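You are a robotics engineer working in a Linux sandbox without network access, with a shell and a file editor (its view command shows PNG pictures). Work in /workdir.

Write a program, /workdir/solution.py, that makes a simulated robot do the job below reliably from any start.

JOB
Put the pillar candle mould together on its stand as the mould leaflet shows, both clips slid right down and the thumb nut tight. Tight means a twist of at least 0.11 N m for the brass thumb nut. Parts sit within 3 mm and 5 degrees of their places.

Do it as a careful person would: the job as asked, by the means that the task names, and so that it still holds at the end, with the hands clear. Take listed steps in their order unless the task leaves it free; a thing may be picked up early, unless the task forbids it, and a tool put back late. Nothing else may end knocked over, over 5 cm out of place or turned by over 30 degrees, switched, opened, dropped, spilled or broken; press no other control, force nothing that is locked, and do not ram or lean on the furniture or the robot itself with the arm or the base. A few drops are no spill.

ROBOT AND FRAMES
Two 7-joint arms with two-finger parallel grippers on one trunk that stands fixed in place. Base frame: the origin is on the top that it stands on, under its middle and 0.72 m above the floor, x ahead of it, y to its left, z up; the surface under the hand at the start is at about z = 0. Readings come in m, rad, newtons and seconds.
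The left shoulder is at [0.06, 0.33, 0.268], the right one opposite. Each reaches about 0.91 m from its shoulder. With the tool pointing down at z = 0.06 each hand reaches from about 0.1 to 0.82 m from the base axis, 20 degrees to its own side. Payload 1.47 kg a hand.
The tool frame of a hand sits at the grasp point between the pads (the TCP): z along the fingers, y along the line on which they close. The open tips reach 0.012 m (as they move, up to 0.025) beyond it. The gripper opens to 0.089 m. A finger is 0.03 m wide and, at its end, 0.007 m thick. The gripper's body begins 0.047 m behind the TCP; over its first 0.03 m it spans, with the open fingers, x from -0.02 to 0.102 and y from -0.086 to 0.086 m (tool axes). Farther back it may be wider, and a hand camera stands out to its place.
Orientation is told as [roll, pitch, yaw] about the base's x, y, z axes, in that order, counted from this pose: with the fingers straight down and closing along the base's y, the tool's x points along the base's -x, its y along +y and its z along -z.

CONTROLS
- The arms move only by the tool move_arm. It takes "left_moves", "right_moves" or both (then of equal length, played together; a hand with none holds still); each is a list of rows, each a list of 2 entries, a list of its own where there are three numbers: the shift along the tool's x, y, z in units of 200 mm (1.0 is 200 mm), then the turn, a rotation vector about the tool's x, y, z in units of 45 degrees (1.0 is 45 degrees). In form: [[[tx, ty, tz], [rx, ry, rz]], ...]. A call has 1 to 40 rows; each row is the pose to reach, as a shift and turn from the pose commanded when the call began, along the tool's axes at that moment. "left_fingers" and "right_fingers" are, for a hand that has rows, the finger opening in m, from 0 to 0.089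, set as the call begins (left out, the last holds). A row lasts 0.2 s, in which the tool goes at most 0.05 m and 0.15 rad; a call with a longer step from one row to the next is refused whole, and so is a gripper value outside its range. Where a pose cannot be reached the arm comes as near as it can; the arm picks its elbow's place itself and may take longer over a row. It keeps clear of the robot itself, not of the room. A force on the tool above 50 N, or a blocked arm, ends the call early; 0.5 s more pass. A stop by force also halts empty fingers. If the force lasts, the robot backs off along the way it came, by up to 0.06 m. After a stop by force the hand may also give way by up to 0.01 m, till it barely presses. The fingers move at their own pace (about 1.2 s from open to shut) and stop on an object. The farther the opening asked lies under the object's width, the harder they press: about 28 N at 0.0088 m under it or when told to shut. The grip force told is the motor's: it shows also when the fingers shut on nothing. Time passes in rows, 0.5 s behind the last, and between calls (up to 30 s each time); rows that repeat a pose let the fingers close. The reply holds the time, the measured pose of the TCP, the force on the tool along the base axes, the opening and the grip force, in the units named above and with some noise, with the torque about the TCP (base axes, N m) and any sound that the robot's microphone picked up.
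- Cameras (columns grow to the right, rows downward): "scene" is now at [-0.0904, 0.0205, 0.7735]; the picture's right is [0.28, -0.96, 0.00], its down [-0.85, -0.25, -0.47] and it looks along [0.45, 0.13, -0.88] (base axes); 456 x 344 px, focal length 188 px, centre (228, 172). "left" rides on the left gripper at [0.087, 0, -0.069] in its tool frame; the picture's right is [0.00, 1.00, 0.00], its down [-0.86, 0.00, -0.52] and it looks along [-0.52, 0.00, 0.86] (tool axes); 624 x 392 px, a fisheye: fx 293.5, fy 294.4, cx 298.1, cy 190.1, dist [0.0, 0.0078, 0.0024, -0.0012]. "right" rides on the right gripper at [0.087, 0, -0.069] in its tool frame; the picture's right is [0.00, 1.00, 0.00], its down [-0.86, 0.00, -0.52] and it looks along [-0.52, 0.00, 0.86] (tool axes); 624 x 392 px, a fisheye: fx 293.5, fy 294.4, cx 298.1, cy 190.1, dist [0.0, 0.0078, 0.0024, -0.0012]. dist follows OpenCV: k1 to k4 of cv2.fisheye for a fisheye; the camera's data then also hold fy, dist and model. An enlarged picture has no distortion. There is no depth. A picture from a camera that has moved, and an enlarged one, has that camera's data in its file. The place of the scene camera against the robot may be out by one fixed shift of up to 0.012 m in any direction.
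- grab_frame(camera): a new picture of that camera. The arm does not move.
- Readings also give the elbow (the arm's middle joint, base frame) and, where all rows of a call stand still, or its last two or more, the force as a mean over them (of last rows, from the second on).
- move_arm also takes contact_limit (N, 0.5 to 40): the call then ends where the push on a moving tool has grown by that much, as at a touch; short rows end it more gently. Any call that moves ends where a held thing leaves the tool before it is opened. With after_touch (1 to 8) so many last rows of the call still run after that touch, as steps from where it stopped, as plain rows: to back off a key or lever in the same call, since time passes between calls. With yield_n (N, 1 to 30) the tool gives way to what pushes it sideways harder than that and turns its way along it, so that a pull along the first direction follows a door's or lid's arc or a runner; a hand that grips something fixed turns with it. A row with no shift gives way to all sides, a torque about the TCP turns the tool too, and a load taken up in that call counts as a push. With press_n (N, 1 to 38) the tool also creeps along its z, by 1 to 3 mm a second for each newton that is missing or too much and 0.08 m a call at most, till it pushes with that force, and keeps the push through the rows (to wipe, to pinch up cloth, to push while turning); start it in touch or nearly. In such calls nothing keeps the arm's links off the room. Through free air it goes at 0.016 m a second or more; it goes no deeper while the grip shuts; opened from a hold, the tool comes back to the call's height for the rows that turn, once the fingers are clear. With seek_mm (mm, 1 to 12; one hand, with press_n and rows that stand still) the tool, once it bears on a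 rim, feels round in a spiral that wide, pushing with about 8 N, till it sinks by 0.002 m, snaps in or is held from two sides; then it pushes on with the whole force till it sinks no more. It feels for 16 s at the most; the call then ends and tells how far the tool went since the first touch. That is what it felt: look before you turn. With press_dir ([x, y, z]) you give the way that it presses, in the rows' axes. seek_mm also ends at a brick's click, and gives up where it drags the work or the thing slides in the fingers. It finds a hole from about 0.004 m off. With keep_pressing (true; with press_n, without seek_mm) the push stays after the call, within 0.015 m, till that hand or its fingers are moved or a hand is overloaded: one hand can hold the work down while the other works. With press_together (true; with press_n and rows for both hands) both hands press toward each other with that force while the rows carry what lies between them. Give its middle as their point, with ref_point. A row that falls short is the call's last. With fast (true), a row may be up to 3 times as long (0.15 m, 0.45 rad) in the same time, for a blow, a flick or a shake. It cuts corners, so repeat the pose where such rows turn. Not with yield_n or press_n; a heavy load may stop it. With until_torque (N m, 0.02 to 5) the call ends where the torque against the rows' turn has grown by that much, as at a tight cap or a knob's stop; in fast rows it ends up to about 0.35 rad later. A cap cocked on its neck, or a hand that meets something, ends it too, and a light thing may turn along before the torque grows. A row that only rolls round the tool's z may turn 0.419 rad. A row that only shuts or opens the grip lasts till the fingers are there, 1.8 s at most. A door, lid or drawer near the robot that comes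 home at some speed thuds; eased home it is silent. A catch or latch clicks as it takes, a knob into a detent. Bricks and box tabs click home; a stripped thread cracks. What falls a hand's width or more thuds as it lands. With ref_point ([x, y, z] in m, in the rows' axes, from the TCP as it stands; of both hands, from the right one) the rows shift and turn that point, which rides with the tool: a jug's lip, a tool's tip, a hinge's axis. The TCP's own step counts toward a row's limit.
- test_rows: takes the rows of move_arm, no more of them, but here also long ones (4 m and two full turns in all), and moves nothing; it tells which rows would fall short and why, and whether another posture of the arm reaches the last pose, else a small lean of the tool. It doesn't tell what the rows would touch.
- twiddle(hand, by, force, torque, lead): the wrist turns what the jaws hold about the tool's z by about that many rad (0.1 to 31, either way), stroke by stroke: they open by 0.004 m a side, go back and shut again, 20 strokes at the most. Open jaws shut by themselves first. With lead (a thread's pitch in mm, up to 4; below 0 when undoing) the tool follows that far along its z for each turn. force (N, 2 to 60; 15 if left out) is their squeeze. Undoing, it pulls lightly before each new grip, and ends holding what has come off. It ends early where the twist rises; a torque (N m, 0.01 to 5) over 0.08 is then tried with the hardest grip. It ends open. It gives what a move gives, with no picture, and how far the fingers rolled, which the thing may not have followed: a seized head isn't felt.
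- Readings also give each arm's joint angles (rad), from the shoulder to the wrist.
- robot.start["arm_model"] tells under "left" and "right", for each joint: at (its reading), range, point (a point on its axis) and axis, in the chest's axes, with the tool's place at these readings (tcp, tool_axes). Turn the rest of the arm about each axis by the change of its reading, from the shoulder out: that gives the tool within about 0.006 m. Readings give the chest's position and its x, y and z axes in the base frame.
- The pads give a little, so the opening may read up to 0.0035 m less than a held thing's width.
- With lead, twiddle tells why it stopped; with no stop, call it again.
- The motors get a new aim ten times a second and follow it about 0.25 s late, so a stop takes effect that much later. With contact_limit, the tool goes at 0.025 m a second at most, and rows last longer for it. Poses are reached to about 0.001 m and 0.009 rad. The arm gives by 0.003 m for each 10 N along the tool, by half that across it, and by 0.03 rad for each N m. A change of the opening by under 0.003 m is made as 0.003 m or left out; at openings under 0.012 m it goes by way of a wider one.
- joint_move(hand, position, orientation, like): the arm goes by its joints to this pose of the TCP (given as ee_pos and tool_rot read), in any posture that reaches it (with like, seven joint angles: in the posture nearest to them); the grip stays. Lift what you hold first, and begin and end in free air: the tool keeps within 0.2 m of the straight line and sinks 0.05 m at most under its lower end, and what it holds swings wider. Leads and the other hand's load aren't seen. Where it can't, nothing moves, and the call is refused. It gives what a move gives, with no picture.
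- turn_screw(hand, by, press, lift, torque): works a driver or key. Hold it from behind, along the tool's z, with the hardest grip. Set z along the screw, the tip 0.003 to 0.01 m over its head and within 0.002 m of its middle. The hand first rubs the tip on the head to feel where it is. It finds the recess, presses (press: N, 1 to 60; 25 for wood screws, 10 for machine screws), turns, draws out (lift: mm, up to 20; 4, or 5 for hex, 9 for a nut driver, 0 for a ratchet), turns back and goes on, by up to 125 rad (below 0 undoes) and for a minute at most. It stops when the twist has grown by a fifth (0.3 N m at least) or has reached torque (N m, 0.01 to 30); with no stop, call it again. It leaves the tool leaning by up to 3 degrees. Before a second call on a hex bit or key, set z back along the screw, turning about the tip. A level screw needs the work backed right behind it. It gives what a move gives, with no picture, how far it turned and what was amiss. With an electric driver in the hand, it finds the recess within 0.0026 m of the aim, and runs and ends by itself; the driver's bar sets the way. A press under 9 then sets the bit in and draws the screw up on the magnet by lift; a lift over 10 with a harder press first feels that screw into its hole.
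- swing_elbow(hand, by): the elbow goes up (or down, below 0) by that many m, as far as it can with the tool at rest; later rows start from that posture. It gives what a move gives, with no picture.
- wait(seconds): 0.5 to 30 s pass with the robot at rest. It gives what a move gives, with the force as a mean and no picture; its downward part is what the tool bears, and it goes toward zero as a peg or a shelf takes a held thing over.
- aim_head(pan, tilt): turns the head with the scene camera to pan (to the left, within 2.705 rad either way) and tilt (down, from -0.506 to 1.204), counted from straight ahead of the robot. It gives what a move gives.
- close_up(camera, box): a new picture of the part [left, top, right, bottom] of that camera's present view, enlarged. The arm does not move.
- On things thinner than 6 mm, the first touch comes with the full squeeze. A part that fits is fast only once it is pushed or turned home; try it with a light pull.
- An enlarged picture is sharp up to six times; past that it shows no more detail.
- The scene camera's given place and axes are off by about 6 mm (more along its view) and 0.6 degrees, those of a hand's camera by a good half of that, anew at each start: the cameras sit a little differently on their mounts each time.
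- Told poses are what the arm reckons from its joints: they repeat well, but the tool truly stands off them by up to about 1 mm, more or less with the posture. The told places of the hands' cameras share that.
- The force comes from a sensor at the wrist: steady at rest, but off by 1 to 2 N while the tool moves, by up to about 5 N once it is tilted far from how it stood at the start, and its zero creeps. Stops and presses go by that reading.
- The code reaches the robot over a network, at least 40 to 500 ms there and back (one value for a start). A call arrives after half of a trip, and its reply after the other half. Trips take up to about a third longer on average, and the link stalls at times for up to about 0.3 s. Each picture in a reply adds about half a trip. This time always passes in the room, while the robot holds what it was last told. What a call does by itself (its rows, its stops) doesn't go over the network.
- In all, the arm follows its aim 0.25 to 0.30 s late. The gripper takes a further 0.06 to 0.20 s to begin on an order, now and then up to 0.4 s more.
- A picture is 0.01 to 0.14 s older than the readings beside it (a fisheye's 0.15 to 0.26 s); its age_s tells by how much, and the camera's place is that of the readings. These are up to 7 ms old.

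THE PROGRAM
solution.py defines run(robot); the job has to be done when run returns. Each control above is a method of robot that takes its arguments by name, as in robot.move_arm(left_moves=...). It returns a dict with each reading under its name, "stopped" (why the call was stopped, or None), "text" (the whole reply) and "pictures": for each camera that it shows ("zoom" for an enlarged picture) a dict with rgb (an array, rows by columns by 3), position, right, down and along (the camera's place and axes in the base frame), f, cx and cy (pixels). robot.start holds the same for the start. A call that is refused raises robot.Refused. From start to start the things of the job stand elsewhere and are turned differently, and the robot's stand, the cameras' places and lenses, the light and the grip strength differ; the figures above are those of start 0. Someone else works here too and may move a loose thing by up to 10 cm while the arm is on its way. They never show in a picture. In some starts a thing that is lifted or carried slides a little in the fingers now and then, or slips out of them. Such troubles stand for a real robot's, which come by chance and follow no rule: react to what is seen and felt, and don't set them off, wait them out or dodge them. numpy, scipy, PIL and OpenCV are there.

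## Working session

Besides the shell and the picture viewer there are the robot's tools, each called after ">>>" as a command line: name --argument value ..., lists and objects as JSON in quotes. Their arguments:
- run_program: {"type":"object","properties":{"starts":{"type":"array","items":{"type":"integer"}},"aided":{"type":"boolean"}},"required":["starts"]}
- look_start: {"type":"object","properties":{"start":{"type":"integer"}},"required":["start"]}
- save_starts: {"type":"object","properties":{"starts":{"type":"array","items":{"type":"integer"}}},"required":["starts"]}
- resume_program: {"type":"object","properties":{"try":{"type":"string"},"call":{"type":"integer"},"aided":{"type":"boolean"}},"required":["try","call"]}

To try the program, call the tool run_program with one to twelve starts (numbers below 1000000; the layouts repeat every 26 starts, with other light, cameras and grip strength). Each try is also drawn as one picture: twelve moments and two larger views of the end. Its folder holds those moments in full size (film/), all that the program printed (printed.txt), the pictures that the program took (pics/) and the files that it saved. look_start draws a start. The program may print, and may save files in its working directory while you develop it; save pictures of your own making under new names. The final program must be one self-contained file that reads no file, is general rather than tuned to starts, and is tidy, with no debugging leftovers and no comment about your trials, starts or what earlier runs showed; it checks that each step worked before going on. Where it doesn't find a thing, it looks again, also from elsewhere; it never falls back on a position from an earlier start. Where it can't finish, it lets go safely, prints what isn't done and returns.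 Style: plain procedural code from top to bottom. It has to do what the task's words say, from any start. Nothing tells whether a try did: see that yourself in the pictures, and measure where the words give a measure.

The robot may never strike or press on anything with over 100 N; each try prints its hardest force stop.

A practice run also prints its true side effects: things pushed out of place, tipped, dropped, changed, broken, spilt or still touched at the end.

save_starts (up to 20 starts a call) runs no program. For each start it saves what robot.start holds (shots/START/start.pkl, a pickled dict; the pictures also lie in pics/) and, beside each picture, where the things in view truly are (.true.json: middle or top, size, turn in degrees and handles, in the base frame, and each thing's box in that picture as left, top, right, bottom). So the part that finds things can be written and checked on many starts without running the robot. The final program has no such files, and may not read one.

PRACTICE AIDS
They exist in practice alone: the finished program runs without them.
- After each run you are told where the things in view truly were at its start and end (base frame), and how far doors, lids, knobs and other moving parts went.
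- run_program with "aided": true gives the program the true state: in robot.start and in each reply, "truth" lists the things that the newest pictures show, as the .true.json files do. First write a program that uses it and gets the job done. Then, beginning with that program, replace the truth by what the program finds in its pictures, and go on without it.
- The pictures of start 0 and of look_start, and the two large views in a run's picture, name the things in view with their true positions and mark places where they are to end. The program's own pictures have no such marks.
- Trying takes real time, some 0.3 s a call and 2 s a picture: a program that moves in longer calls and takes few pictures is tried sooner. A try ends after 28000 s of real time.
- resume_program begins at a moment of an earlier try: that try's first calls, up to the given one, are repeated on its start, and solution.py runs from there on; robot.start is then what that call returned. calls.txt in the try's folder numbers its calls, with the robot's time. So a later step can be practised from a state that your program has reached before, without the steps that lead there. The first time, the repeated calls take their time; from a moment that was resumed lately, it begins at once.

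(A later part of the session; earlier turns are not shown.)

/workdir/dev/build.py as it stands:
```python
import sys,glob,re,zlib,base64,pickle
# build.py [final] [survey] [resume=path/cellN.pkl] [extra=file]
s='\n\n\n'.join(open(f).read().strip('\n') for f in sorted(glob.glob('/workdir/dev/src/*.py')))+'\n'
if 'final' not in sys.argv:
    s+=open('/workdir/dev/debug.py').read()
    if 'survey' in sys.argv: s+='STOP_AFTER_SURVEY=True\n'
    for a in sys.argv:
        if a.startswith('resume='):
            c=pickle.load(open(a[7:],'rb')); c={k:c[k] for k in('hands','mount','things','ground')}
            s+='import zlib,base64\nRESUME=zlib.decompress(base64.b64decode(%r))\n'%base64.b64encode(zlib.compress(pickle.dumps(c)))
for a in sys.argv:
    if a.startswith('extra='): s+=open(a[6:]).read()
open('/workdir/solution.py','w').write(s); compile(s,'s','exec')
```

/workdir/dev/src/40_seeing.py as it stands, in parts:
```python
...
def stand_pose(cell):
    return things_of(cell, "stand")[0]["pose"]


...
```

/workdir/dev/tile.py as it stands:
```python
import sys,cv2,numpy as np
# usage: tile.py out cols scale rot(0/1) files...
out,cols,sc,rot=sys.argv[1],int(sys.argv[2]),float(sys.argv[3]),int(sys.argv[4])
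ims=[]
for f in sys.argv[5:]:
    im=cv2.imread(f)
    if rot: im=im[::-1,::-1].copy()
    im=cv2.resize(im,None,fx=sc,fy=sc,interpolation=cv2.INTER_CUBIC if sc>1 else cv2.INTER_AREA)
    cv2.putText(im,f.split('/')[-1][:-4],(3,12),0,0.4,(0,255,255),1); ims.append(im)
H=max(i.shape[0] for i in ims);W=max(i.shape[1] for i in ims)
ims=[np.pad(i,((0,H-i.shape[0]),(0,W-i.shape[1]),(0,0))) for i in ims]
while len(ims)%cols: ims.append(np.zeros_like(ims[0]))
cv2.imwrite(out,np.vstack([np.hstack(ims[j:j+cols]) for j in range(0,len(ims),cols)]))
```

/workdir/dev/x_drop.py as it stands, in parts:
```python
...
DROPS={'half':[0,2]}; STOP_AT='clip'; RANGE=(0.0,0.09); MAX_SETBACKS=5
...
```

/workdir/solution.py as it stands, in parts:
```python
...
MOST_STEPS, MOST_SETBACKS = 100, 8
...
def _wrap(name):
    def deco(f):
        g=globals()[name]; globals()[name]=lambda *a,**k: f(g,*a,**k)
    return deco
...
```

```bash
cd /workdir && cat > dev/x_all.py <<'EOF'
@_wrap('get_ready')
def _(g,cell):
    global DROPS,STOP_AT,RANGE,MAX_SETBACKS,MOST_STEPS
    g(cell); MAX_SETBACKS=12; STOP_AT=None; MOST_STEPS=45
    if stand_pose(cell)[1,3]>-0.3: DROPS={'seal':[0],'clip':[0],'collar':[0],'bar':[0],'nut':[0]}; RANGE=(0.01,0.15)
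EOF
python3 dev/build.py extra=dev/x_drop.py extra=dev/x_all.py && python3 -c "import ast;ast.parse(open('solution.py').read())" && cat dev/src/40_seeing.py dev/src/45_ground.py
```

```text
# ---------------------------------------------------------------- finding and measuring things

COLOURS = {"stand": "grey", "seal": "red", "clip": "blue", "collar": "yellow", "nut": "yellow", "bar": "wood",
           "half": "grey", "socket": "wood", "arm base": "grey"}
PATCH_SIZES = {"stand": (100, 260), "seal": (25, 80), "clip": (10, 130), "collar": (40, 110), "nut": (14, 45),
               "bar": (35, 130), "half": (30, 190)}
GOOD_MATCH = {"stand": 0.7, "seal": 0.72, "half": 0.64, "clip": 0.66, "collar": 0.74, "bar": 0.8, "nut": 0.74}
PERCHES = {"seal": 0.128, "half": 0.094, "clip": 0.094, "collar": 0.09, "bar": 0.114, "nut": 0.124}
LOOKOUTS = [(-55, 0.27), (-10, 0.27), (35, 0.27)]
MORE_LOOKOUTS = [(-32, 0.21), (12, 0.21), (62, 0.24), (25, 0.42), (-10, 0.42), (-40, 0.42), (-68, 0.3)]


def new_thing(kind, pose):
    """Sureness is the evidence so far that the part's ends are not mixed up."""
    return dict(kind=kind, pose=pose, loose=kind in SEATS, sureness=0.0, been=[], looks=0, doubted=False)


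def things_of(cell, kind):
    return [thing for thing in cell["things"] if thing["kind"] == kind]


def forget(cell, thing):
    cell["things"] = [other for other in cell["things"] if other is not thing]


def missing(cell, kinds):
    return [kind for kind in COLOURS if kind in kinds and len(things_of(cell, kind)) < len(SEATS.get(kind, [0]))]


def stand_pose(cell):
    return things_of(cell, "stand")[0]["pose"]


def screened(cell, view, skip=None):
    """The view with the known things as further screens."""
    triangles = [points_of(thing, "triangles") for thing in cell["things"]
                 if thing is not skip and in_picture(view, project(view, points_of(thing))).any()]
    return dict(view, screens=np.vstack([view["screens"], *triangles]))


def settle_ends(thing, view):
    """Weigh which way up a nearly symmetrical part is, and turn its pose over if need be. Only near views tell."""
    kind, pose = thing["kind"], thing["pose"]
    if kind in TELLTALES and norm(points_of(thing, "middle") - view["pose"][:3, 3]) < 0.3:
        model = TELLTALES[kind]
        thing["sureness"] += edge_support(model, pose, view) - edge_support(model, pose @ FLIPS[kind], view)
    if kind in FLIPS and thing["sureness"] + 8 * pose[2, 2] < -1:
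        thing.update(pose=pose @ FLIPS[kind], sureness=-thing["sureness"])


def measure(cell, hand, thing, shift=2 * MM, turn=2 * DEG, forms=None):
    """Correct a thing's pose from a close picture. True if it is there, False if not, None if out of sight.

    A soft thing comes with the forms that it may have taken, the likeliest first.
    """
    model, *others = forms or [SHAPES[thing["kind"]]]
    wide, points = screened(cell, present_view(cell, hand), thing), points_of(thing, "points")
    seen = in_picture(wide, project(wide, points)) & ~hidden(wide["pose"][:3, 3], points, wide["screens"])
    if seen.mean() < (0.5 if thing["loose"] and thing is not cell["focus"] else 0.12):
        return None
    view = screened(cell, close_view(cell, hand, points[seen]), thing)
    found = best_fit(model, thing["pose"], view, shift, turn)
    matched, pose = max([found] + [fit(form, found[1], view) for form in others], key=first)
    if matched < 0.6 or (not cell["held"] and norm(carry(pose, model["middle"]) - points_of(thing, "middle")) > 0.015):
        return False
    thing["pose"] = spun_like(pose, thing["pose"]) if thing["kind"] in ROUND else pose
    thing["doubted"] = False
    if not cell["held"] and thing["loose"]:
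        settle_ends(thing, view)
    return True


def confirm(cell, hand, thing):
    """Measure a thing, which is forgotten if it has gone. True if it was in sight."""
    there = measure(cell, hand, thing, 3 * MM, 3 * DEG)
    if there is False:
        forget(cell, thing)
        raise RuntimeError(f"the {thing['kind']} is no longer where it was")
    return there


def colour_masks(view):
    """Masks of the colours that matter, judged against the bench's green so that the light drops out."""
    light = np.log(cv2.GaussianBlur(np.float32(view["rgb"]), (0, 0), 0.8) + 4)
    tints = np.dstack([light[..., 0] - light[..., 1], light[..., 2] - light[..., 1], light.max(2)])
    lit = tints[tints[..., 2] > np.percentile(tints[..., 2], 35)]
    bench = np.median(lit[lit[:, :2].max(1) <= np.percentile(lit[:, :2].max(1), 6)], axis=0)
    bench = np.median(lit[norm(lit[:, :2] - bench[:2]) < 0.07], axis=0)
    red, blue, bright = (tints - bench).transpose(2, 0, 1)
    warm, pale = (red > 0.26) & (red < 0.6), bright - 2.5 * blue > 0.58
    return dict(bench=(np.hypot(red, blue) < 0.07) & (bright > -1.2), red=(red > 0.7) & (abs(blue) < 0.4),
                board=warm & ~pale & (blue > -0.26) & (blue < -0.03) & (bright > -1.3), blue=blue > 0.33,
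                wood=warm & pale & (blue > -0.52) & (blue < -0.12), yellow=warm & (blue <= -0.52),
                grey=(abs(red - 0.17) < 0.11) & (blue > 0.03) & (blue < 0.24) & (bright > -1.15))


def known_mask(cell, view, colour=None):
    """Where the picture shows known things; only those of this colour, if one is given."""
    mask = np.zeros(view["rgb"].shape[:2], np.uint8)
    for thing in cell["things"]:
        if colour in (None, COLOURS[thing["kind"]]):
            for triangle in np.rint(project(view, points_of(thing, "triangles"))).astype(np.int32):
                cv2.fillConvexPoly(mask, triangle, 1)
    return cv2.dilate(mask, np.ones((5, 5))) > 0


def rays_through(view, pixels):
    flat = (pixels - view["centre"]) / view["focal"]
    angle = norm(flat)
    for _ in range(3):
        angle = norm(flat) / (1 + angle ** 2 * np.polyval(view["dist"][::-1], angle ** 2))
    return np.c_[unit(flat) * np.sin(angle)[:, None], np.cos(angle)] @ view["pose"][:3, :3].T


def hand_mask(view):
    grid = np.mgrid[2:view["rgb"].shape[0]:4, 2:view["rgb"].shape[1]:4]
    eye = view["pose"][:3, 3]
    covered = hidden(eye, eye + rays_through(view, grid[::-1].reshape(2, -1).T), view["screens"])
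    return cv2.resize(np.uint8(covered.reshape(grid.shape[1:])), view["rgb"].shape[1::-1]) > 0


def patches(view, mask, ground, sizes):
    """The ray, place and size of each patch of the mask that lies on the ground nearby and has such a size in mm."""
    count, labels = cv2.connectedComponents(cv2.dilate(np.uint8(mask), np.ones((3, 3))))
    eye, found = view["pose"][:3, 3], []
    for label in np.flatnonzero(np.bincount(labels[mask], minlength=count) > 40):
        middle, radius = cv2.minEnclosingCircle(np.argwhere(mask & (labels == label))[:, ::-1].astype(np.float32))
        ray = rays_through(view, np.array([middle]))[0]
        spot = eye + ray * (0.02 - eye[2]) / min(ray[2], -0.01)
        size = 2 * radius * pixel_size(view, spot)
        fringe = cv2.dilate(np.uint8(labels == label), np.ones((13, 13))) > (labels == label)
        if ray[2] < -0.72 and spot[0] > -0.03 and sizes[0] < size / MM < sizes[1] and ground[fringe].mean() > 0.15:
            found.append((ray[2], ray, spot, size))
    return [patch[1:] for patch in sorted(found, key=first)]


def floors_under(cell, kind, eye, ray):
    """The heights at which a thing on this ray may rest: perched on the mould, on the stand's plate, on the bench."""
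    floors = []
    for stand in things_of(cell, "stand"):
        for height, extent in ((PERCHES[kind], [0.045, 0.035]), (0.018, [0.07, 0.055])):
            spot = carry(inverse(stand["pose"]), eye + ray * (height + 0.008 - eye[2]) / ray[2])
            if all(abs(spot[:2]) < extent):
                floors.append(height)
    return floors + [0.003]


def recognise(cell, hand, kind, floor, ray, spot, size):
    """Take a close look at a patch. Gives the thing of this kind that is there, if any, and a clip's socket."""
    model = SHAPES[kind]
    span = 0.16 if kind == "stand" else norm(np.ptp(model["corners"], axis=0)[:2])
    spread = np.clip(abs(size - span) / 2 + (22 if COLOURS[kind] == "grey" else 4) * MM, 6 * MM, 48 * MM)
    radius = max(size, span) / 2 + (25 * MM if kind == "half" else 4 * MM)
    view = screened(cell, close_view(cell, hand, spot + radius * np.vstack([np.eye(3), -np.eye(3)])))
    matched, pose = search(kind, view, ray, floor, spread)
    sockets = []
    if kind == "clip" and matched > 0.3 and abs(pose[2, 2]) > 0.95:
        pose = pose if pose[2, 2] > 0 else pose @ FLIPS[kind]
        around = dict(view, screens=np.vstack([view["screens"], carry(pose, model["triangles"])]))
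        socket_matched, socket = best_fit(SHAPES["socket"], spun_like(frame(pose[:3, 3]), pose), around, 2 * MM, 3 * DEG)
        if socket_matched > 0.5:
            sockets = [new_thing("socket", socket)]
            view["screens"] = np.vstack([view["screens"], points_of(sockets[0], "triangles")])
            matched, pose = max((best_fit(model, socket @ turned(k * 90 * DEG * Z), view, MM, 2 * DEG)
                                 for k in range(4)), key=first)
    if matched < GOOD_MATCH[kind] or share_shown(model, pose, view) < 0.5:
        return []
    thing = new_thing(kind, pose)
    settle_ends(thing, view)
    return [thing] + sockets


def plausible(cell, thing, floor, view, mask):
    """Whether a thing that was just found has its colour, rests on something, and isn't known already."""
    points = points_of(thing)
    coloured = sample(np.float32(mask), project(view, points)).mean() > (0.1 if COLOURS[thing["kind"]] == "grey" else 0.25)
    known = any(norm(points_of(other, "middle") - points_of(thing, "middle")) < 0.011 for other in cell["things"]
                if other["kind"] == thing["kind"])
    return coloured and not known and -0.012 < points[:, 2].min() - floor < 0.032


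def look_from(cell, hand, place, kinds):
    """From this lookout, search for the missing things of these kinds and chart the bench."""
    goal = lookout(cell, hand, *place)
    if not in_reach(cell, hand, swing(cell, hand, cell["aim"][hand], wrist_roll(cell, hand), goal)[0]):
        return
    swing_over(cell, hand, goal, OVERHEAD)
    view = wide_view(cell, hand)
    own_hand = hand_mask(view)
    masks = {colour: mask & ~own_hand for colour, mask in colour_masks(view).items()}
    for thing in cell["things"]:
        if thing["doubted"] and unit(points_of(thing, "middle") - view["pose"][:3, 3])[2] < -0.8:
            if measure(cell, hand, thing) is False:
                forget(cell, thing)
    ground = masks["bench"] | masks["board"] | known_mask(cell, view)
    for kind in missing(cell, kinds):
        unexplained = masks[COLOURS[kind]] & ~known_mask(cell, view, COLOURS[kind])
        for patch in patches(view, unexplained, ground, PATCH_SIZES[kind])[:4]:
            for floor in floors_under(cell, kind, view["pose"][:3, 3], patch[0]) if missing(cell, [kind]) else []:
                found = recognise(cell, hand, kind, floor, *patch)
                if found and plausible(cell, found[0], floor, view, masks[COLOURS[kind]]):
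                    cell["things"] += found
                    break
    chart(cell["ground"], view, masks, known_mask(cell, view) & ~own_hand)


def look_around(cell, kinds, needed, places):
    """Search from these lookouts, with the likelier hand first, until the needed kinds are all found."""
    for hand in sorted(cell["hands"], key=lambda hand: hand != cell["last hand"]):
        for place in places:
            if not needed or missing(cell, needed) or any(thing["doubted"] for thing in cell["things"]):
                look_from(cell, hand, place, kinds)
        park(cell, hand)


def calibrate(cell, hand):
    """Find how the hand's camera sits on its mount: the stand must come out the same from all sides."""
    stand, sights = things_of(cell, "stand")[0], []
    bearing, distance = arm_terms(cell, hand, stand["pose"])[:2]
    for roll, tilt, back in ((-2, 0, 0.1), (-0.7, 25, 0.2), (0.7, -20, 0.1), (2, 10, 0.14)):
        for lean in (0, 15, 30):
            goal = arm_pose(cell, hand, (bearing, distance, 0.1, 0, lean * DEG, roll))
            goal = goal @ turned(tilt * DEG * Y) @ frame(-back * Z)
            if strain(cell, hand, goal) < 2.5 and arm_terms(cell, hand, goal)[1] > 0.17:
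                swing_over(cell, hand, goal, 0.2)
                view = screened(cell, close_view(cell, hand, points_of(stand, "points"), 14 * MM), stand)
                matched, pose = best_fit(SHAPES["stand"], stand["pose"], view, 4 * MM, DEG)
                sights += [(view["told"], inverse(view["pose"]) @ pose)] * bool(matched > 0.68)
                break
    expect(len(sights) >= 3, "the stand could not be measured")

    def misfit(values):
        place = inverse(frame(values[6:9], values[9] * Z))
        gaps = [twist_of(place @ nudged(told, values[:6]) @ seen) * [1, 1, 1, 0.2, 0.2, 0.2] for told, seen in sights]
        return np.r_[np.ravel(gaps), values[8]] / MM

    values = least_squares(misfit, np.r_[np.zeros(6), stand["pose"][:3, 3], heading(stand["pose"][:3, 0])]).x
    cell["mount"][hand], stand["pose"] = frame(values[:3], values[3:6]), frame(values[6:9], values[9] * Z)
    park(cell, hand)
# ---------------------------------------------------------------- a height map of the bench

MAP_CORNER, MAP_CELLS, MAP_STEP = np.array([-0.15, -1.02]), (320, 680), 3
LEVELS = np.array([0.003, 0.074, 0.14, 0.21])


def new_ground():
    """For each cell of the map, the lowest level that was seen through, and votes for bench or board.

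    The wall is taken to stand where the bench was last seen, ahead of the robot.
    """
    spots = MAP_CORNER + (np.indices(MAP_CELLS).transpose(1, 2, 0) + 0.5) * MAP_STEP * MM
    return dict(spots=spots, top=np.full(MAP_CELLS, 0.28, np.float32), bench=np.zeros(MAP_CELLS),
                board=np.zeros(MAP_CELLS), wall=0.0)


def chart(ground, view, masks, known):
    """Space is free wherever the camera sees through it to the bench, a board or a known thing."""
    distances = norm(ground["spots"] - view["pose"][:2, 3])
    for level in LEVELS[::-1]:
        through = masks["bench"] | masks["board"] | known | (masks["wood"] & (level > LEVELS[0]))
        through = cv2.morphologyEx(np.float32(through), cv2.MORPH_CLOSE, np.ones((5, 5)))
        near = (distances < 1.4 * (view["pose"][2, 3] - level)) & (ground["top"] > level - MM)
        pixels = project(view, np.c_[ground["spots"][near], np.full(near.sum(), level)])
        near[near] = shown = in_picture(view, pixels)
        if near.any():
            ground["top"][near] = np.where(sample(through, pixels[shown]) > 0.5, level, ground["top"][near])
    for floor in ("bench", "board"):
        ground[floor][near] += sample(np.float32(masks[floor] & ~known), pixels[shown]) / (0.01 + distances[near] ** 2)
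    ground["wall"] = np.max(ground["spots"][(ground["bench"] > ground["board"]).sum(1) > 30, 0, 0], initial=0.55)


def relief(cell, skip=()):
    """Heights on a 1 mm grid of all that stands on the bench, but for the things to skip."""
    ground = cell["ground"]
    nearest = distance_transform_edt(ground["bench"] + ground["board"] == 0, return_indices=True)[1]
    floor = 6 * MM * (ground["board"] > ground["bench"])[tuple(nearest)]
    top = cv2.morphologyEx(ground["top"], cv2.MORPH_OPEN, np.ones((5, 5)))
    # Small islands in the bench's colours are pictures on the leaflet, which leans away from its front edge.
    labels = cv2.connectedComponents(np.uint8(top < LEVELS[0] + MM))[1]
    clear = (labels > 0) & (np.bincount(labels.ravel())[labels] > 2000)
    ahead = ground["spots"][..., 0]
    depth = cv2.dilate(ahead - np.maximum.accumulate(np.where(clear, ahead, -1), axis=0), np.ones((1, 27)))
    top = np.minimum(cv2.morphologyEx(top, cv2.MORPH_CLOSE, np.ones((15, 15))), 0.01 + 1.5 * depth)
    heights = np.float32(np.where(clear, floor, np.maximum(top, LEVELS[1]))).repeat(MAP_STEP, 0).repeat(MAP_STEP, 1)
    for thing in cell["things"]:
        if not any(thing is other for other in skip):
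            points = points_of(thing, "surface")
            np.maximum.at(heights, map_index(heights, points), points[:, 2])
    return heights


def map_index(heights, points):
    cells = np.clip((points[..., :2] - MAP_CORNER) / MM, 0, np.array(heights.shape) - 1).astype(int)
    return cells[..., 0], cells[..., 1]


def widened(heights, millimetres):
    return cv2.dilate(heights, np.ones((2 * millimetres + 1,) * 2))


def headroom(heights, poses, points):
    """For each pose, how far the lowest of the points that ride with it stays above the height map."""
    placed = points @ np.swapaxes(poses[..., :3, :3], -1, -2) + poses[..., None, :3, 3]
    return (placed[..., 2] - heights[map_index(heights, placed)]).min(-1)


def box_points(boxes, spacing):
    points = []
    for low, high in boxes:
        lines = [np.linspace(a, b, int(np.ceil((b - a) / spacing)) + 1) for a, b in zip(low, high)]
        grid = np.array(np.meshgrid(*lines)).reshape(3, -1).T
        points.append(grid[(np.isclose(grid, low) | np.isclose(grid, high)).any(1)])
    return np.vstack(points)


@cache
def hand_points(width, gap):
    """Points on the fingers and on the rest of the hand, over the fingers' way from the gap to the width."""
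    both = np.array([hand_boxes(width), hand_boxes(gap)])
    boxes = np.stack([both[:, :, 0].min(0), both[:, :, 1].max(0)], axis=1)
    return box_points(boxes[:4], 4 * MM), box_points(boxes[4:], 11 * MM)


def free_spots(cell, heights, near, wanted):
    """Places on the bare bench, each with a cost that grows with the way there and on to the stand, and with lack of room."""
    bare = (heights[1::MAP_STEP, 1::MAP_STEP] < MM) & (cv2.dilate(cell["ground"]["bench"], np.ones((3, 3))) > 0)
    room = (distance_transform_edt(bare) * MAP_STEP * MM)[::8, ::8].ravel()
    spots = cell["ground"]["spots"][::8, ::8].reshape(-1, 2)
    reach = np.min([abs(norm(spots - shoulder(cell, hand)[:2]) - 0.38) for hand in cell["hands"]], axis=0)
    way = norm(spots - near[:2]) + norm(spots - stand_pose(cell)[:2, 3])
    costs = 1.8 * way + 15 * np.maximum(0, wanted - room) + 10 * np.maximum(0, reach - 0.06)
    costs[room < 0.06] = np.inf
    chosen = []
    while len(chosen) < 4 and np.isfinite(costs.min()):
        chosen.append((costs.min(), np.r_[spots[costs.argmin()], 0]))
        costs[norm(spots - spots[costs.argmin()]) < 0.1] = np.inf
    return chosen
```

>>> run_program --starts '[27,36,29,38,30]'

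```text
start 27: the program ran to its end; ended at 1385 s after 565 calls; force stops 0; side effects: none; picture: runs/029_start27/film.png
truly, at the start (base frame, m): red rubber seal middle [0.251, 0.248, 0.012], turned 75.0 degrees; mould half middle [0.177, 0.417, 0.046], turned -140.0 degrees; blue mould clip middle [0.26, -0.2, 0.041], turned -90.0 degrees; mould half middle [0.245, 0.372, 0.046], turned -88.0 degrees; blue mould clip middle [0.26, -0.135, 0.041], turned -90.0 degrees; yellow pouring collar middle [0.137, 0.224, 0.017], turned 115.0 degrees; centring bar middle [0.179, -0.14, 0.011], turned 103.0 degrees; brass thumb nut middle [0.135, -0.259, 0.012], turned 176.0 degrees; mould leaflet middle [0.515, -0.227, 0.133], turned -88.0 degrees; mould clip board middle [0.21, -0.2, 0.012], turned -90.0 degrees; mould stand middle [0.185, 0.01, 0.066], turned -90.0 degrees
truly, at the end (base frame, m): red rubber seal middle [0.185, 0.01, 0.02], turned -106.0 degrees; mould half middle [0.171, 0.01, 0.054], turned 90.0 degrees; blue mould clip middle [0.186, -0.029, 0.057], turned -89.0 degrees; mould half middle [0.199, 0.01, 0.054], turned -90.0 degrees; blue mould clip middle [0.185, 0.048, 0.057], turned 89.0 degrees; yellow pouring collar middle [0.185, 0.01, 0.099], turned 113.0 degrees; centring bar middle [0.185, 0.01, 0.117], turned 89.0 degrees; brass thumb nut middle [0.185, 0.01, 0.128], turned -166.0 degrees; drilled craft stick middle [0.27, 0.548, 0.015], turned -90.0 degrees; mould shell board middle [0.212, 0.323, 0.003], turned -88.0 degrees; drilled craft stick middle [0.27, 0.596, 0.015], turned -90.0 degrees; mould leaflet middle [0.515, -0.227, 0.133], turned -88.0 degrees; sticky-footed wick middle [0.15, 0.551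, 0.037], turned 0.0 degrees; stick board middle [0.27, 0.62, 0.007], turned -90.0 degrees; drilled craft stick middle [0.27, 0.644, 0.015], turned -90.0 degrees; sticky-footed wick middle [0.15, 0.597, 0.037], turned 0.0 degrees
Setback: test drop.
Setback: test drop.
Setback: test drop.
Setback: test drop.
Setback: test drop.
The mould is assembled and the nut is tight.

start 36: the program ran to its end; ended at 1328 s after 559 calls; force stops 0; side effects: none; picture: runs/029_start36/film.png
truly, at the start (base frame, m): red rubber seal middle [0.286, 0.195, 0.011], turned -9.0 degrees; mould half middle [0.191, 0.311, 0.045], turned 6.0 degrees; blue mould clip middle [0.306, -0.262, 0.041], turned -101.0 degrees; mould half middle [0.307, 0.328, 0.046], turned -23.0 degrees; blue mould clip middle [0.319, -0.198, 0.041], turned -101.0 degrees; yellow pouring collar middle [0.198, 0.229, 0.019], turned 69.0 degrees; centring bar middle [0.288, -0.338, 0.011], turned -132.0 degrees; brass thumb nut middle [0.242, -0.293, 0.012], turned -87.0 degrees; mould stand middle [0.235, -0.04, 0.066], turned -90.0 degrees; mould leaflet middle [0.533, -0.355, 0.133], turned -91.0 degrees; mould clip board middle [0.257, -0.252, 0.012], turned -101.0 degrees
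truly, at the end (base frame, m): red rubber seal middle [0.235, -0.04, 0.02], turned 47.0 degrees; mould half middle [0.221, -0.041, 0.054], turned 90.0 degrees; blue mould clip middle [0.235, -0.079, 0.057], turned -90.0 degrees; mould half middle [0.249, -0.041, 0.054], turned -90.0 degrees; blue mould clip middle [0.234, -0.003, 0.057], turned 89.0 degrees; yellow pouring collar middle [0.236, -0.041, 0.099], turned 155.0 degrees; centring bar middle [0.235, -0.04, 0.117], turned 90.0 degrees; brass thumb nut middle [0.235, -0.04, 0.128], turned -104.0 degrees; drilled craft stick middle [0.32, 0.498, 0.015], turned -90.0 degrees; mould leaflet middle [0.533, -0.355, 0.133], turned -91.0 degrees; sticky-footed wick middle [0.2, 0.501, 0.037], turned 0.0 degrees; drilled craft stick middle [0.32, 0.546, 0.015], turned -90.0 degrees; mould shell board middle [0.274, 0.309, 0.003], turned -95.0 degrees; sticky-footed wick middle [0.2, 0.547, 0.037], turned 0.0 degrees; stick board middle [0.32, 0.57, 0.007], turned -90.0 degrees; drilled craft stick middle [0.32, 0.594, 0.015], turned -90.0 degrees
Setback: test drop.
Setback: test drop.
Setback: test drop.
Setback: test drop.
Setback: the nut is not between the fingers.
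Setback: test drop.
The mould is assembled and the nut is tight.

start 29: the program ran to its end; ended at 1455 s after 685 calls; force stops 0; side effects: none; picture: runs/029_start29/film.png
truly, at the start (base frame, m): red rubber seal middle [0.321, 0.21, 0.012], turned -172.0 degrees; mould half middle [0.219, 0.358, 0.046], turned -92.0 degrees; blue mould clip middle [0.305, -0.276, 0.041], turned -100.0 degrees; mould half middle [0.293, 0.373, 0.046], turned 59.0 degrees; blue mould clip middle [0.316, -0.212, 0.041], turned -100.0 degrees; yellow pouring collar middle [0.171, 0.211, 0.016], turned -16.0 degrees; centring bar middle [0.303, -0.354, 0.011], turned -172.0 degrees; brass thumb nut middle [0.164, -0.341, 0.012], turned 159.0 degrees; mould leaflet middle [0.543, -0.354, 0.133], turned -89.0 degrees; mould clip board middle [0.255, -0.268, 0.012], turned -100.0 degrees; mould stand middle [0.235, -0.04, 0.066], turned -90.0 degrees
truly, at the end (base frame, m): red rubber seal middle [0.235, -0.04, 0.02], turned -81.0 degrees; mould half middle [0.249, -0.04, 0.054], turned -90.0 degrees; blue mould clip middle [0.235, -0.078, 0.057], turned -90.0 degrees; mould half middle [0.222, -0.04, 0.054], turned 90.0 degrees; blue mould clip middle [0.235, -0.001, 0.057], turned 90.0 degrees; yellow pouring collar middle [0.235, -0.04, 0.099], turned 31.0 degrees; centring bar middle [0.235, -0.04, 0.117], turned -90.0 degrees; brass thumb nut middle [0.235, -0.04, 0.128], turned -52.0 degrees; drilled craft stick middle [0.32, 0.498, 0.015], turned -90.0 degrees; sticky-footed wick middle [0.2, 0.501, 0.037], turned 0.0 degrees; drilled craft stick middle [0.32, 0.546, 0.015], turned -90.0 degrees; mould leaflet middle [0.543, -0.354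, 0.133], turned -89.0 degrees; sticky-footed wick middle [0.2, 0.547, 0.037], turned 0.0 degrees; mould shell board middle [0.263, 0.308, 0.003], turned -92.0 degrees; stick board middle [0.32, 0.57, 0.007], turned -90.0 degrees; drilled craft stick middle [0.32, 0.594, 0.015], turned -90.0 degrees
Setback: test drop.
Setback: a part slipped out of the fingers on the way.
Setback: a part slipped out of the fingers on the way.
Setback: test drop.
solution.py:1783: UserWarning: Gimbal lock detected. Setting third angle to zero since it is not possible to uniquely determine all angles.
  g=globals()[name]; globals()[name]=lambda *a,**k: f(g,*a,**k)
Setback: a part slipped out of the fingers on the way.
Setback: the clip is no longer where it was.
Setback: test drop.
Setback: test drop.
Setback: test drop.
The mould is assembled and the nut is tight.

start 38: the program ran to its end; ended at 1647 s after 762 calls; force stops 0; side effects: none; picture: runs/029_start38/film.png
truly, at the start (base frame, m): red rubber seal middle [0.3, 0.179, 0.011], turned 122.0 degrees; mould half middle [0.175, 0.384, 0.045], turned 93.0 degrees; blue mould clip middle [0.31, -0.25, 0.041], turned -90.0 degrees; mould half middle [0.289, 0.324, 0.046], turned -11.0 degrees; blue mould clip middle [0.31, -0.185, 0.041], turned -90.0 degrees; yellow pouring collar middle [0.173, 0.188, 0.017], turned -25.0 degrees; centring bar middle [0.242, -0.169, 0.011], turned -59.0 degrees; brass thumb nut middle [0.197, -0.369, 0.006], turned 45.0 degrees; mould leaflet middle [0.565, -0.333, 0.133], turned -87.0 degrees; mould clip board middle [0.26, -0.25, 0.012], turned -90.0 degrees; mould stand middle [0.235, -0.04, 0.066], turned -90.0 degrees; mould shell board middle [0.247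, 0.285, 0.003], turned -87.0 degrees
truly, at the end (base frame, m): red rubber seal middle [0.235, -0.04, 0.02], turned 107.0 degrees; mould half middle [0.221, -0.041, 0.054], turned 90.0 degrees; blue mould clip middle [0.235, -0.078, 0.057], turned -90.0 degrees; mould half middle [0.249, -0.041, 0.054], turned -90.0 degrees; blue mould clip middle [0.236, -0.003, 0.057], turned 90.0 degrees; yellow pouring collar middle [0.235, -0.04, 0.099], turned 6.0 degrees; centring bar middle [0.235, -0.04, 0.117], turned 90.0 degrees; brass thumb nut middle [0.235, -0.04, 0.128], turned -135.0 degrees; drilled craft stick middle [0.32, 0.498, 0.015], turned -90.0 degrees; sticky-footed wick middle [0.2, 0.501, 0.037], turned 0.0 degrees; drilled craft stick middle [0.32, 0.546, 0.015], turned -90.0 degrees; sticky-footed wick middle [0.2, 0.547, 0.037], turned 0.0 degrees; stick board middle [0.32, 0.57, 0.007], turned -90.0 degrees; drilled craft stick middle [0.32, 0.594, 0.015], turned -90.0 degrees; mould leaflet middle [0.565, -0.333, 0.133], turned -87.0 degrees; mould shell board middle [0.247, 0.285, 0.003], turned -87.0 degrees
Setback: test drop.
Setback: test drop.
Setback: the clip can't be made out in the fingers.
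Setback: the clip is no longer where it was.
Setback: test drop.
Setback: test drop.
Setback: there is no way to grip the bar.
Setback: test drop.
The mould is assembled and the nut is tight.

start 30: the program ran to its end; ended at 1522 s after 651 calls; force stops 0; side effects: none; picture: runs/029_start30/film.png
truly, at the start (base frame, m): red rubber seal middle [0.376, 0.163, 0.012], turned -36.0 degrees; mould half middle [0.278, 0.266, 0.046], turned 34.0 degrees; blue mould clip middle [0.35, -0.299, 0.041], turned -95.0 degrees; mould half middle [0.384, 0.273, 0.046], turned 47.0 degrees; blue mould clip middle [0.356, -0.235, 0.041], turned -95.0 degrees; yellow pouring collar middle [0.237, 0.167, 0.017], turned -129.0 degrees; centring bar middle [0.364, -0.384, 0.011], turned 75.0 degrees; brass thumb nut middle [0.218, -0.334, 0.012], turned -171.0 degrees; mould clip board middle [0.3, -0.295, 0.012], turned -95.0 degrees; mould leaflet middle [0.62, -0.364, 0.133], turned -93.0 degrees; mould stand middle [0.285, -0.09, 0.066], turned -90.0 degrees; mould shell board middle [0.323, 0.254, 0.003], turned -85.0 degrees
truly, at the end (base frame, m): red rubber seal middle [0.285, -0.09, 0.02], turned -75.0 degrees; mould half middle [0.272, -0.09, 0.054], turned 90.0 degrees; blue mould clip middle [0.285, -0.128, 0.057], turned -90.0 degrees; mould half middle [0.299, -0.09, 0.054], turned -90.0 degrees; blue mould clip middle [0.285, -0.052, 0.057], turned 91.0 degrees; yellow pouring collar middle [0.285, -0.089, 0.099], turned 170.0 degrees; centring bar middle [0.285, -0.09, 0.117], turned -90.0 degrees; brass thumb nut middle [0.285, -0.09, 0.128], turned -148.0 degrees; sticky-footed wick middle [0.25, 0.451, 0.037], turned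 0.0 degrees; drilled craft stick middle [0.37, 0.448, 0.015], turned -90.0 degrees; sticky-footed wick middle [0.25, 0.497, 0.037], turned 0.0 degrees; drilled craft stick middle [0.37, 0.496, 0.015], turned -90.0 degrees; sticky-footed wick middle [0.25, 0.543, 0.037], turned 0.0 degrees; drilled craft stick middle [0.37, 0.544, 0.015], turned -90.0 degrees; stick board middle [0.37, 0.52, 0.007], turned -90.0 degrees; wick plate middle [0.25, 0.52, 0.002], turned -90.0 degrees
Setback: test drop.
Setback: test drop.
Setback: test drop.
Setback: test drop.
Setback: the bar is not between the fingers.
Setback: the bar is no longer where it was.
Setback: test drop.
The mould is assembled and the nut is tight.
```

```bash
cd /workdir; grep -l leant runs/029*/log.txt; cat dev/ctx.sh; bash dev/ctx.sh 029_start38 "no way to grip" 30 25 1 220
```

```text
#!/bin/bash
# ctx.sh run pattern before after [count] [width]
grep -m${5:-1} -B$3 -A$4 -E "$2" /workdir/runs/$1/log.txt | sed -E 's/ +/ /g; s/\.0([],])/\1/g; s/, /,/g' | cut -c1-${6:-260}
[580] m139 bar 0.86 d=4.5mm 20.1deg [500,198.1,7.7] [89.9,-0,180] sure 73 
[582] ADVANCE bar t=1184.9 real=1135
[582] fitting_plan bar [500,198.1,7.7] [89.9,-0,180] 0.0s NONE
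[584] shifting_plan bar [500,198.1,7.7] [89.9,-0,180] 4.6s left w 76 grip [-0,17.4,11.1] [180,-55,-90] goal [473,180.1,4.6] [35,0,120] tilts [35,20]
[584] pick_up
[586] m140 bar 0.99 d=0.9mm 0.3deg [499.7,197.6,8.3] [90.2,0,-180] sure 109 
[589] m141 bar 0.90 d=0.4mm 0.4deg [499.5,197.3,8.1] [90.4,-0,-180] sure 141 
[592] m142 bar held 0.97 d=0.3mm 0.2deg [499.3,197.4,37.7] [90.6,-0.1,180] sure 141 
[592] set_down
[594] m143 bar held 0.98 d=1.2mm 0.6deg [473.1,180,34.8] [34.8,-0.2,120.4] sure 141 
[597] move left [465.3,174.2,23.1] err [0.1,-0.9,3.1] F [0.6,0.2,0.2] open 0.076 {'contact_limit': 3} elbow 0.54 stopped in row 7 (left hand): the force on the tool changed by as much as was asked; the commanded pose now
[600] m144 bar 0.61 d=10.2mm 20.8deg [471,176.8,-5] [14.4,0.3,120.7] sure 151 
[604] ADVANCE bar t=1229.5 real=1176
[604] fitting_plan bar [471,176.8,-5] [14.4,0.3,120.7] 0.5s NONE
[604] shifting_plan bar [471,176.8,-5] [14.4,0.3,120.7] 0.5s NONE
[604] look_from left (-32,0.21)
[608] m145 search bar 0.94 v=0.9 [473.1,179.3,0.5] [-0.5,-0,120.7] 0.6s
[608] look_from left (12,0.21)
[611] look_from left (62,0.24)
[614] look_from left (25,0.42)
[617] look_from left (-10,0.42)
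[620] look_from left (-40,0.42)
[623] look_from left (-68,0.3)
[627] look_from right (-32,0.21)
[630] look_from right (12,0.21)
[633] look_from right (62,0.24)
[636] look_from right (25,0.42)
[639] look_from right (-10,0.42)
[642] look_from right (-40,0.42)
[645] look_from right (-68,0.3)
[649] PRINT Setback: there is no way to grip the bar.
[649] recover
[649] ADVANCE bar t=1288.1 real=1225
[649] look_from left (-55,0.27)
[653] m146 bar 0.97 d=0.7mm 0.1deg [473,179.1,-0.2] [-0.6,0,120.6] sure 0 
[653] look_from left (-10,0.27)
[656] look_from left (35,0.27)
[660] look_from right (-55,0.27)
[663] look_from right (-10,0.27)
[667] m147 nut 0.89 d=2.1mm 0.1deg [199,-369.3,2.4] [0.1,-0,-7.2] 
[670] fitting_plan bar [473,179.1,-0.2] [-0.6,0,120.6] 3.1s left w 16 grip [0,0,27.5] [-180,0,-180] goal [234.9,-40.4,112.1] [0,0,90.1] tilts [1,0]
[670] pick_up
[672] m148 bar 0.95 d=0.6mm 0.6deg [473.4,179.6,-0.3] [-0,0.3,120.7] sure 44 
[675] m149 bar 0.98 d=0.5mm 0.2deg [473.6,179.1,-0.2] [0,0.2,120.7] sure 81 
[678] m150 bar held 0.99 d=0.2mm 0.6deg [473.2,178.9,29.3] [-0.1,0.1,121.2] sure 81 
[678] fit_on
[680] m151 bar held 0.99 d=0.4mm 0.2deg [234.7,-40.9,143.9] [0.1,-0,90.4] sure 81 
[681] sight [-0.1,0.3,-0.2]
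[681] lower_into
[686] move left [234.7,-39.8,139.6] err [-0.1,-0.2,-0.4] F [-1,2.8,4.7] open 0.016 {'press_n': 6.0} elbow 0.56
[690] m152 bar 0.89 d=0.9mm 0.3deg [234.8,-40.1,112.4] [0,0.5,90.3] sure 109 
[692] ADVANCE bar t=1359.9 real=1300
[692] ADVANCE nut t=1359.9 real=1300
[694] fitting_plan nut [199,-369.3,2.4] [0.1,-0,-7.2] 5.7s right w 26 grip [0.7,-2.8,29] [-180,30,-75] goal [234.9,-40.4,126.1] [0,0,135.1] tilts [30,30]
[694] pick_up
[696] m153 nut 0.92 d=2.6mm 0.1deg [197.3,-369.8,0.5] [-0.1,0,-7.2] 
```

```bash
cd /workdir && bash dev/ctx.sh 029_start38 "made out" 14 22 1 200; echo ======; bash dev/ctx.sh 029_start36 "not between" 10 14 1 200;  echo ======; bash dev/ctx.sh 029_start30 "not between" 10 24 1 200
```

```text
[341] m083 clip 0.89 d=0.2mm 1.3deg [291.1,-150.7,15.9] [-81.5,4.5,83] 
[344] m084 clip held 0.90 d=1.1mm 5.3deg [292.1,-150.8,47.2] [-81.5,-0.6,81.7] 
[344] set_down
[346] m085 clip held 0.92 d=0.4mm 0.2deg [91.3,-107.6,29.6] [-0.3,0.1,90] 
[349] move right [109.2,-105.9,77.8] err [-0.2,-0.2,3.4] F [0.9,0,-0.2] open 0.012 {'contact_limit': 3} elbow 0.56 stopped in row 7 (right hand): the force on the tool changed by as much as was asked;
[352] m086 clip 0.86 d=2.8mm 5.0deg [94.4,-106.7,1.4] [-0.4,-0.1,95] 
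[356] ADVANCE clip t=755.6 real=737
[358] fitting_plan clip [94.4,-106.7,1.4] [-0.4,-0.1,95] 5.1s right w 19 grip [9,0,61] [180,0,0] goal [234.8,-2.6,22.1] [0,0,90.1] tilts [0,0]
[358] pick_up
[360] m087 bar 0.99 d=1.0mm 0.4deg [241.7,-168.4,6.3] [-0.2,-0.2,120.7] sure 452 
[361] m088 clip 0.64 d=2.9mm 0.5deg [91.8,-107.1,-0.1] [0,0,94.8] 
[364] m089 clip 0.67 d=0.2mm 0.0deg [91.8,-107.3,-0.2] [0,-0,94.8] 
[367] m090 clip held 0.56 d=0.5mm 0.2deg [92,-107.6,29.7] [0,-0,94.8] FAILED
[368] m091 clip held 0.57 d=0.7mm 0.2deg [92,-107.6,29.7] [0,-0,94.8] FAILED
[368] PRINT Setback: the clip can't be made out in the fingers.
[368] recover
[369] set_down
[371] m092 clip held 0.58 d=0.1mm 0.3deg [91.6,-106.9,29.9] [0,-0,94.8] FAILED
[372] m093 clip held 0.61 d=0.2mm 0.2deg [91.4,-106.8,29.9] [0,-0.1,94.9] 
[375] move right [90.9,-96.9,61.4] err [0.3,0.1,2.8] F [0.5,-0.1,0.1] open 0.0188 {'contact_limit': 3} elbow 0.53 stopped in row 8 (right hand): the force on the tool changed by as much as was asked; 
[378] m094 clip 0.62 d=0.6mm 0.2deg [91.8,-105.6,0] [0.1,0,95.1] 
[381] ADVANCE clip t=808.5 real=787
[381] look_from right (-55,0.27)
[385] m095 collar 0.98 d=0.5mm 0.0deg [174.2,189.1,5.5] [6.5,-10.7,5.1] 
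[386] m096 bar 0.81 d=1.5mm 0.8deg [242,-168.7,7.8] [0.4,-0.7,120.6] sure 452 
[386] look_from right (-10,0.27)
[390] m097 nut 0.90 d=1.9mm 0.3deg [198.8,-369.4,2.4] [-0.1,-0.1,-7.2] 
[393] refused left 18 left hand would fall short: row 12 (row 12: the arm would meet the other arm; short by 0.017 m and 0.0 rad; another posture of the arm reaches the last pose)
[394] refused left 18 left hand would fall short: row 12 (row 12: the arm would meet the other arm; short by 0.006 m and 0.0 rad; another posture of the arm reaches the last pose)
[395] fitting_plan clip [91.8,-105.6,0] [0.1,0,95.1] 6.7s left w 19 grip [13.4,0,59] [-180,-10,-180] goal [234.8,-2.6,22.1] [0,0,90.1] tilts [10,10]
[395] pick_up
[396] move left [92.6,-93.1,128.7] err [1.9,-0.8,1.3] F [-0.3,0,-0.2] open 0.0288 {} elbow 0.56
[397] m098 bar 0.98 d=2.3mm 1.1deg [242.2,-168.7,5.5] [-0.5,0,120.7] sure 491 
[398] m099 clip 0.44 d=1.4mm 0.3deg [91.8,-105.6,0] [0.1,0,95.1] FAILED
[398] PRINT Setback: the clip is no longer where it was.
[398] recover
[400] move left [311.8,423.4,329.2] err [-1.8,1,-0.8] F [0.2,-0.3,-0.3] open 0.0288 {} elbow 0.47
======
[462] sight [0.5,-1.2,0.6]
[462] lower_into
[467] move left [235.7,-40.7,138.7] err [0.3,0.2,-0.5] F [-2.4,3.5,5.4] open 0.016 {'press_n': 6.0} elbow 0.56
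[471] m111 bar 0.90 d=0.4mm 0.5deg [234.7,-41,112.7] [-0.1,-0.6,-90.3] sure 106 
[473] ADVANCE bar t=1013.7 real=1007
[473] ADVANCE nut t=1013.7 real=1007
[475] fitting_plan nut [241.1,-290.5,8.5] [-0,0.1,12.3] 5.3s right w 26 grip [-3.6,0,27.5] [180,15,0] goal [234.6,-39.7,126.1] [0,0,59.9] tilts [15,15]
[475] pick_up
[477] m112 nut 0.87 d=2.7mm 0.2deg [242.3,-292.3,6.8] [-0.1,-0.1,12.3] 
[480] m113 nut 0.18 d=19.6mm 1.0deg [242.3,-292.3,6.8] [-0,-0,12.3] FAILED
[480] PRINT Setback: the nut is not between the fingers.
[480] recover
[483] ADVANCE nut t=1040.5 real=1027
[483] look_from right (-55,0.27)
[487] m114 nut 0.11 d=19.2mm 4.4deg [242.3,-292.3,6.8] [-0,-0,12.3] FAILED
[488] m115 search nut 0.89 v=1.0 [261.2,-207,8.5] [0.2,-0.1,-12.7] 0.8s
[491] fitting_plan nut [261.2,-207,8.5] [0.2,-0.1,-12.7] 4.5s right w 26 grip [1.2,1.2,25.8] [180,5,45] goal [234.6,-39.7,126.1] [0,0,14.9] tilts [5,5]
[491] pick_up
[493] m116 nut 0.90 d=2.2mm 0.1deg [262.3,-208.1,7] [0.1,-0,-12.7] 
[496] m117 nut 0.96 d=1.0mm 0.1deg [262,-208.1,5.9] [0,0.1,-12.7] 
[499] m118 nut held 0.96 d=0.5mm 0.1deg [261.4,-207.8,36.2] [0,0.2,-12.7] 
[501] move right [266.2,-157.1,160] err [-0.6,-0,-0] F [0.1,0.2,-0.4] open 0.0319 {} elbow 0.54 heard: thud
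[503] PRINT TEST DROP nut 132
[503] PRINT Setback: test drop.
[503] recover
======
[439] refused right 7 right hand would fall short: row 6,7 (row 6: joint 2,7 at its end (1 is at the shoulder); short by 0.001 m and 0.279 rad; another posture of the arm reaches the last pose)
[442] m100 bar 0.85 d=0.3mm 0.7deg [299.5,-171.4,10.4] [179.8,0.4,1.3] sure 16 
[446] m101 bar 0.80 d=0.9mm 1.5deg [299.2,-171.8,11] [-179.9,-1,1.2] sure 15 
[449] m102 bar 0.86 d=0.8mm 0.8deg [299.3,-171.3,10.5] [179.5,-0.7,1.6] sure 20 
[452] fitting_plan bar [299.3,-171.3,10.5] [179.5,-0.7,1.6] 0.0s NONE
[454] shifting_plan bar [299.3,-171.3,10.5] [179.5,-0.7,1.6] 5.4s right w 76 grip [-0,5.8,-15] [-0,55,-90] goal [428.7,-102,10.9] [110,0,-15] tilts [54,15]
[454] pick_up
[455] unseen nut
[456] m103 bar 0.80 d=0.6mm 2.0deg [299.6,-171.2,9.9] [-178.6,-0.3,1.4] sure 15 
[459] m104 bar 0.70 d=0.4mm 0.3deg [299.2,-170.9,0] [1.2,-0.1,1.4] sure -2 
[459] PRINT Setback: the bar is not between the fingers.
[459] recover
[460] move right [299.6,-177.4,179.9] err [-0.1,0,-0.1] F [-2.5,1.9,0.2] open 0.086 {} elbow 0.46
[462] ADVANCE bar t=984.3 real=958
[462] look_from right (-55,0.27)
[466] m105 nut 0.86 d=0.6mm 0.2deg [218.5,-331.4,9.6] [-0,-0.2,7.6] 
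[467] m106 bar 0.91 d=1.1mm 2.6deg [299.4,-171.5,0.9] [-1.2,0.8,1.2] sure -2 
[470] fitting_plan bar [299.4,-171.5,0.9] [-1.2,0.8,1.2] 1.9s right w 76 grip [0,0.5,28.5] [180,40,-90] goal [284.7,-90.2,112.1] [0,0,90.1] tilts [39,40]
[470] pick_up
[471] unseen nut
[472] m107 bar 0.87 d=0.8mm 1.8deg [299.4,-171.6,10.1] [-179.6,0.1,1.5] sure 13 
[472] pick_up FALSE
[474] ADVANCE bar t=1008.4 real=976
[474] inspect
[477] m108 bar 1.00 d=0.1mm 0.3deg [299.4,-171.7,10] [-179.8,0.2,1.3] sure 13 
[478] refused right 7 right hand would fall short: row 6,7 (row 6: joint 2,7 at its end (1 is at the shoulder); short by 0.002 m and 0.367 rad; another posture of the arm reaches the last pose)
[481] m109 bar 0.85 d=0.5mm 0.4deg [299.2,-171.3,9.8] [179.9,0.3,1.4] sure 12 
[485] m110 bar 0.83 d=1.1mm 1.2deg [299.4,-171.9,10.7] [-180,-0.8,1.3] sure 15 
[488] m111 bar 0.86 d=0.6mm 0.7deg [299.6,-171.4,10.5] [179.4,-0.6,1.6] sure 17 
[489] fitting_plan bar [299.6,-171.4,10.5] [179.4,-0.6,1.6] 0.0s NONE
[491] shifting_plan bar [299.6,-171.4,10.5] [179.4,-0.6,1.6] 7.0s right w 76 grip [-0,5.8,-15] [-0,55,-90] goal [428.7,-102,10.9] [110,0,-15] tilts [54,15]
[491] pick_up
[492] move right [299.1,-177.3,123.7] err [-0.5,-0.2,0.4] F [-2.4,2.3,0.4] open 0.086 {} elbow 0.43
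[492] unseen nut
[493] m112 bar 0.80 d=0.5mm 3.5deg [299.5,-171,10.2] [-177.1,-0.9,1.3] sure 23 
```

```bash
cd /workdir && python3 dev/tile.py /tmp/a.png 3 0.7 0 runs/029_start38/m086.jpg runs/029_start38/m088.jpg runs/029_start38/m089.jpg runs/029_start38/m090.jpg runs/029_start38/m094.jpg runs/029_start38/m099.jpg; bash dev/ctx.sh 029_start38 "clip is no longer" 0 30 1 200
```

```text
[398] PRINT Setback: the clip is no longer where it was.
[398] recover
[400] move left [311.8,423.4,329.2] err [-1.8,1,-0.8] F [0.2,-0.3,-0.3] open 0.0288 {} elbow 0.47
[401] ADVANCE clip t=846.4 real=818
[401] look_from left (-55,0.27)
[405] m100 collar 0.97 d=0.9mm 0.1deg [174.6,189.7,5.1] [6.4,-10.6,5.2] 
[405] unseen bar
[406] m101 search clip 0.92 v=1.0 [91.5,-105.8,-1] [-0,-0,-85] 0.6s
[406] look_from left (-10,0.27)
[409] look_from left (35,0.27)
[413] look_from right (-55,0.27)
[417] m102 bar 0.81 d=2.1mm 1.1deg [242.3,-168.8,7.6] [0.3,-0.7,120.6] sure 491 
[417] look_from right (-10,0.27)
[421] m103 nut 0.89 d=0.8mm 0.5deg [198.6,-370,2] [-0.6,-0.1,-7.2] 
[424] fitting_plan clip [91.5,-105.8,-1] [-0,-0,-85] 5.6s right w 19 grip [3.8,0,87.5] [-180,20,-180] goal [234.8,-2.6,22.1] [0,0,90.1] tilts [20,20]
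[424] pick_up
[426] m104 bar 0.99 d=1.5mm 0.8deg [241.6,-168.4,6.4] [-0.2,-0.1,120.8] sure 530 
[427] m105 clip 0.86 d=1.1mm 0.1deg [91.7,-105.9,0.1] [-0.1,-0.1,-85] 
[430] m106 clip 0.89 d=0.4mm 0.2deg [91.7,-106.1,-0.1] [-0.1,-0.2,-85] 
[433] m107 clip held 0.85 d=0.3mm 0.7deg [91.7,-106.3,30.3] [0.5,-0.2,-84.7] 
[433] fit_on
[436] m108 clip held 0.89 d=1.3mm 0.5deg [234.3,-2.9,104.9] [-0.1,-0.3,89.9] 
[437] sight [0.3,0.4,0.3]
[437] lower_into
[442] move right [236.1,3.5,110.8] err [1,1.4,-0.6] F [-2.4,-2.9,14.3] open 0.0192 {'press_n': 15.0} elbow 0.51
[443] move right [235.2,1.9,110.6] err [-0.9,-1.6,-0.2] F [0.8,1.3,2.7] open 0.0188 {} elbow 0.51
[446] m109 clip 0.93 d=1.2mm 0.5deg [235.8,-3.1,22.1] [-0.3,0.3,89.8] 
[448] ADVANCE clip t=929.9 real=911
[448] ADVANCE collar t=929.9 real=911
[450] fitting_plan collar [174.6,189.7,5.1] [6.4,-10.6,5.2] 6.7s left w 59 grip [0.6,-2.4,29.8] [-180,10,-75] goal [234.9,-40.4,87.1] [0,0,15.1] tilts [18,10]
[450] pick_up
```

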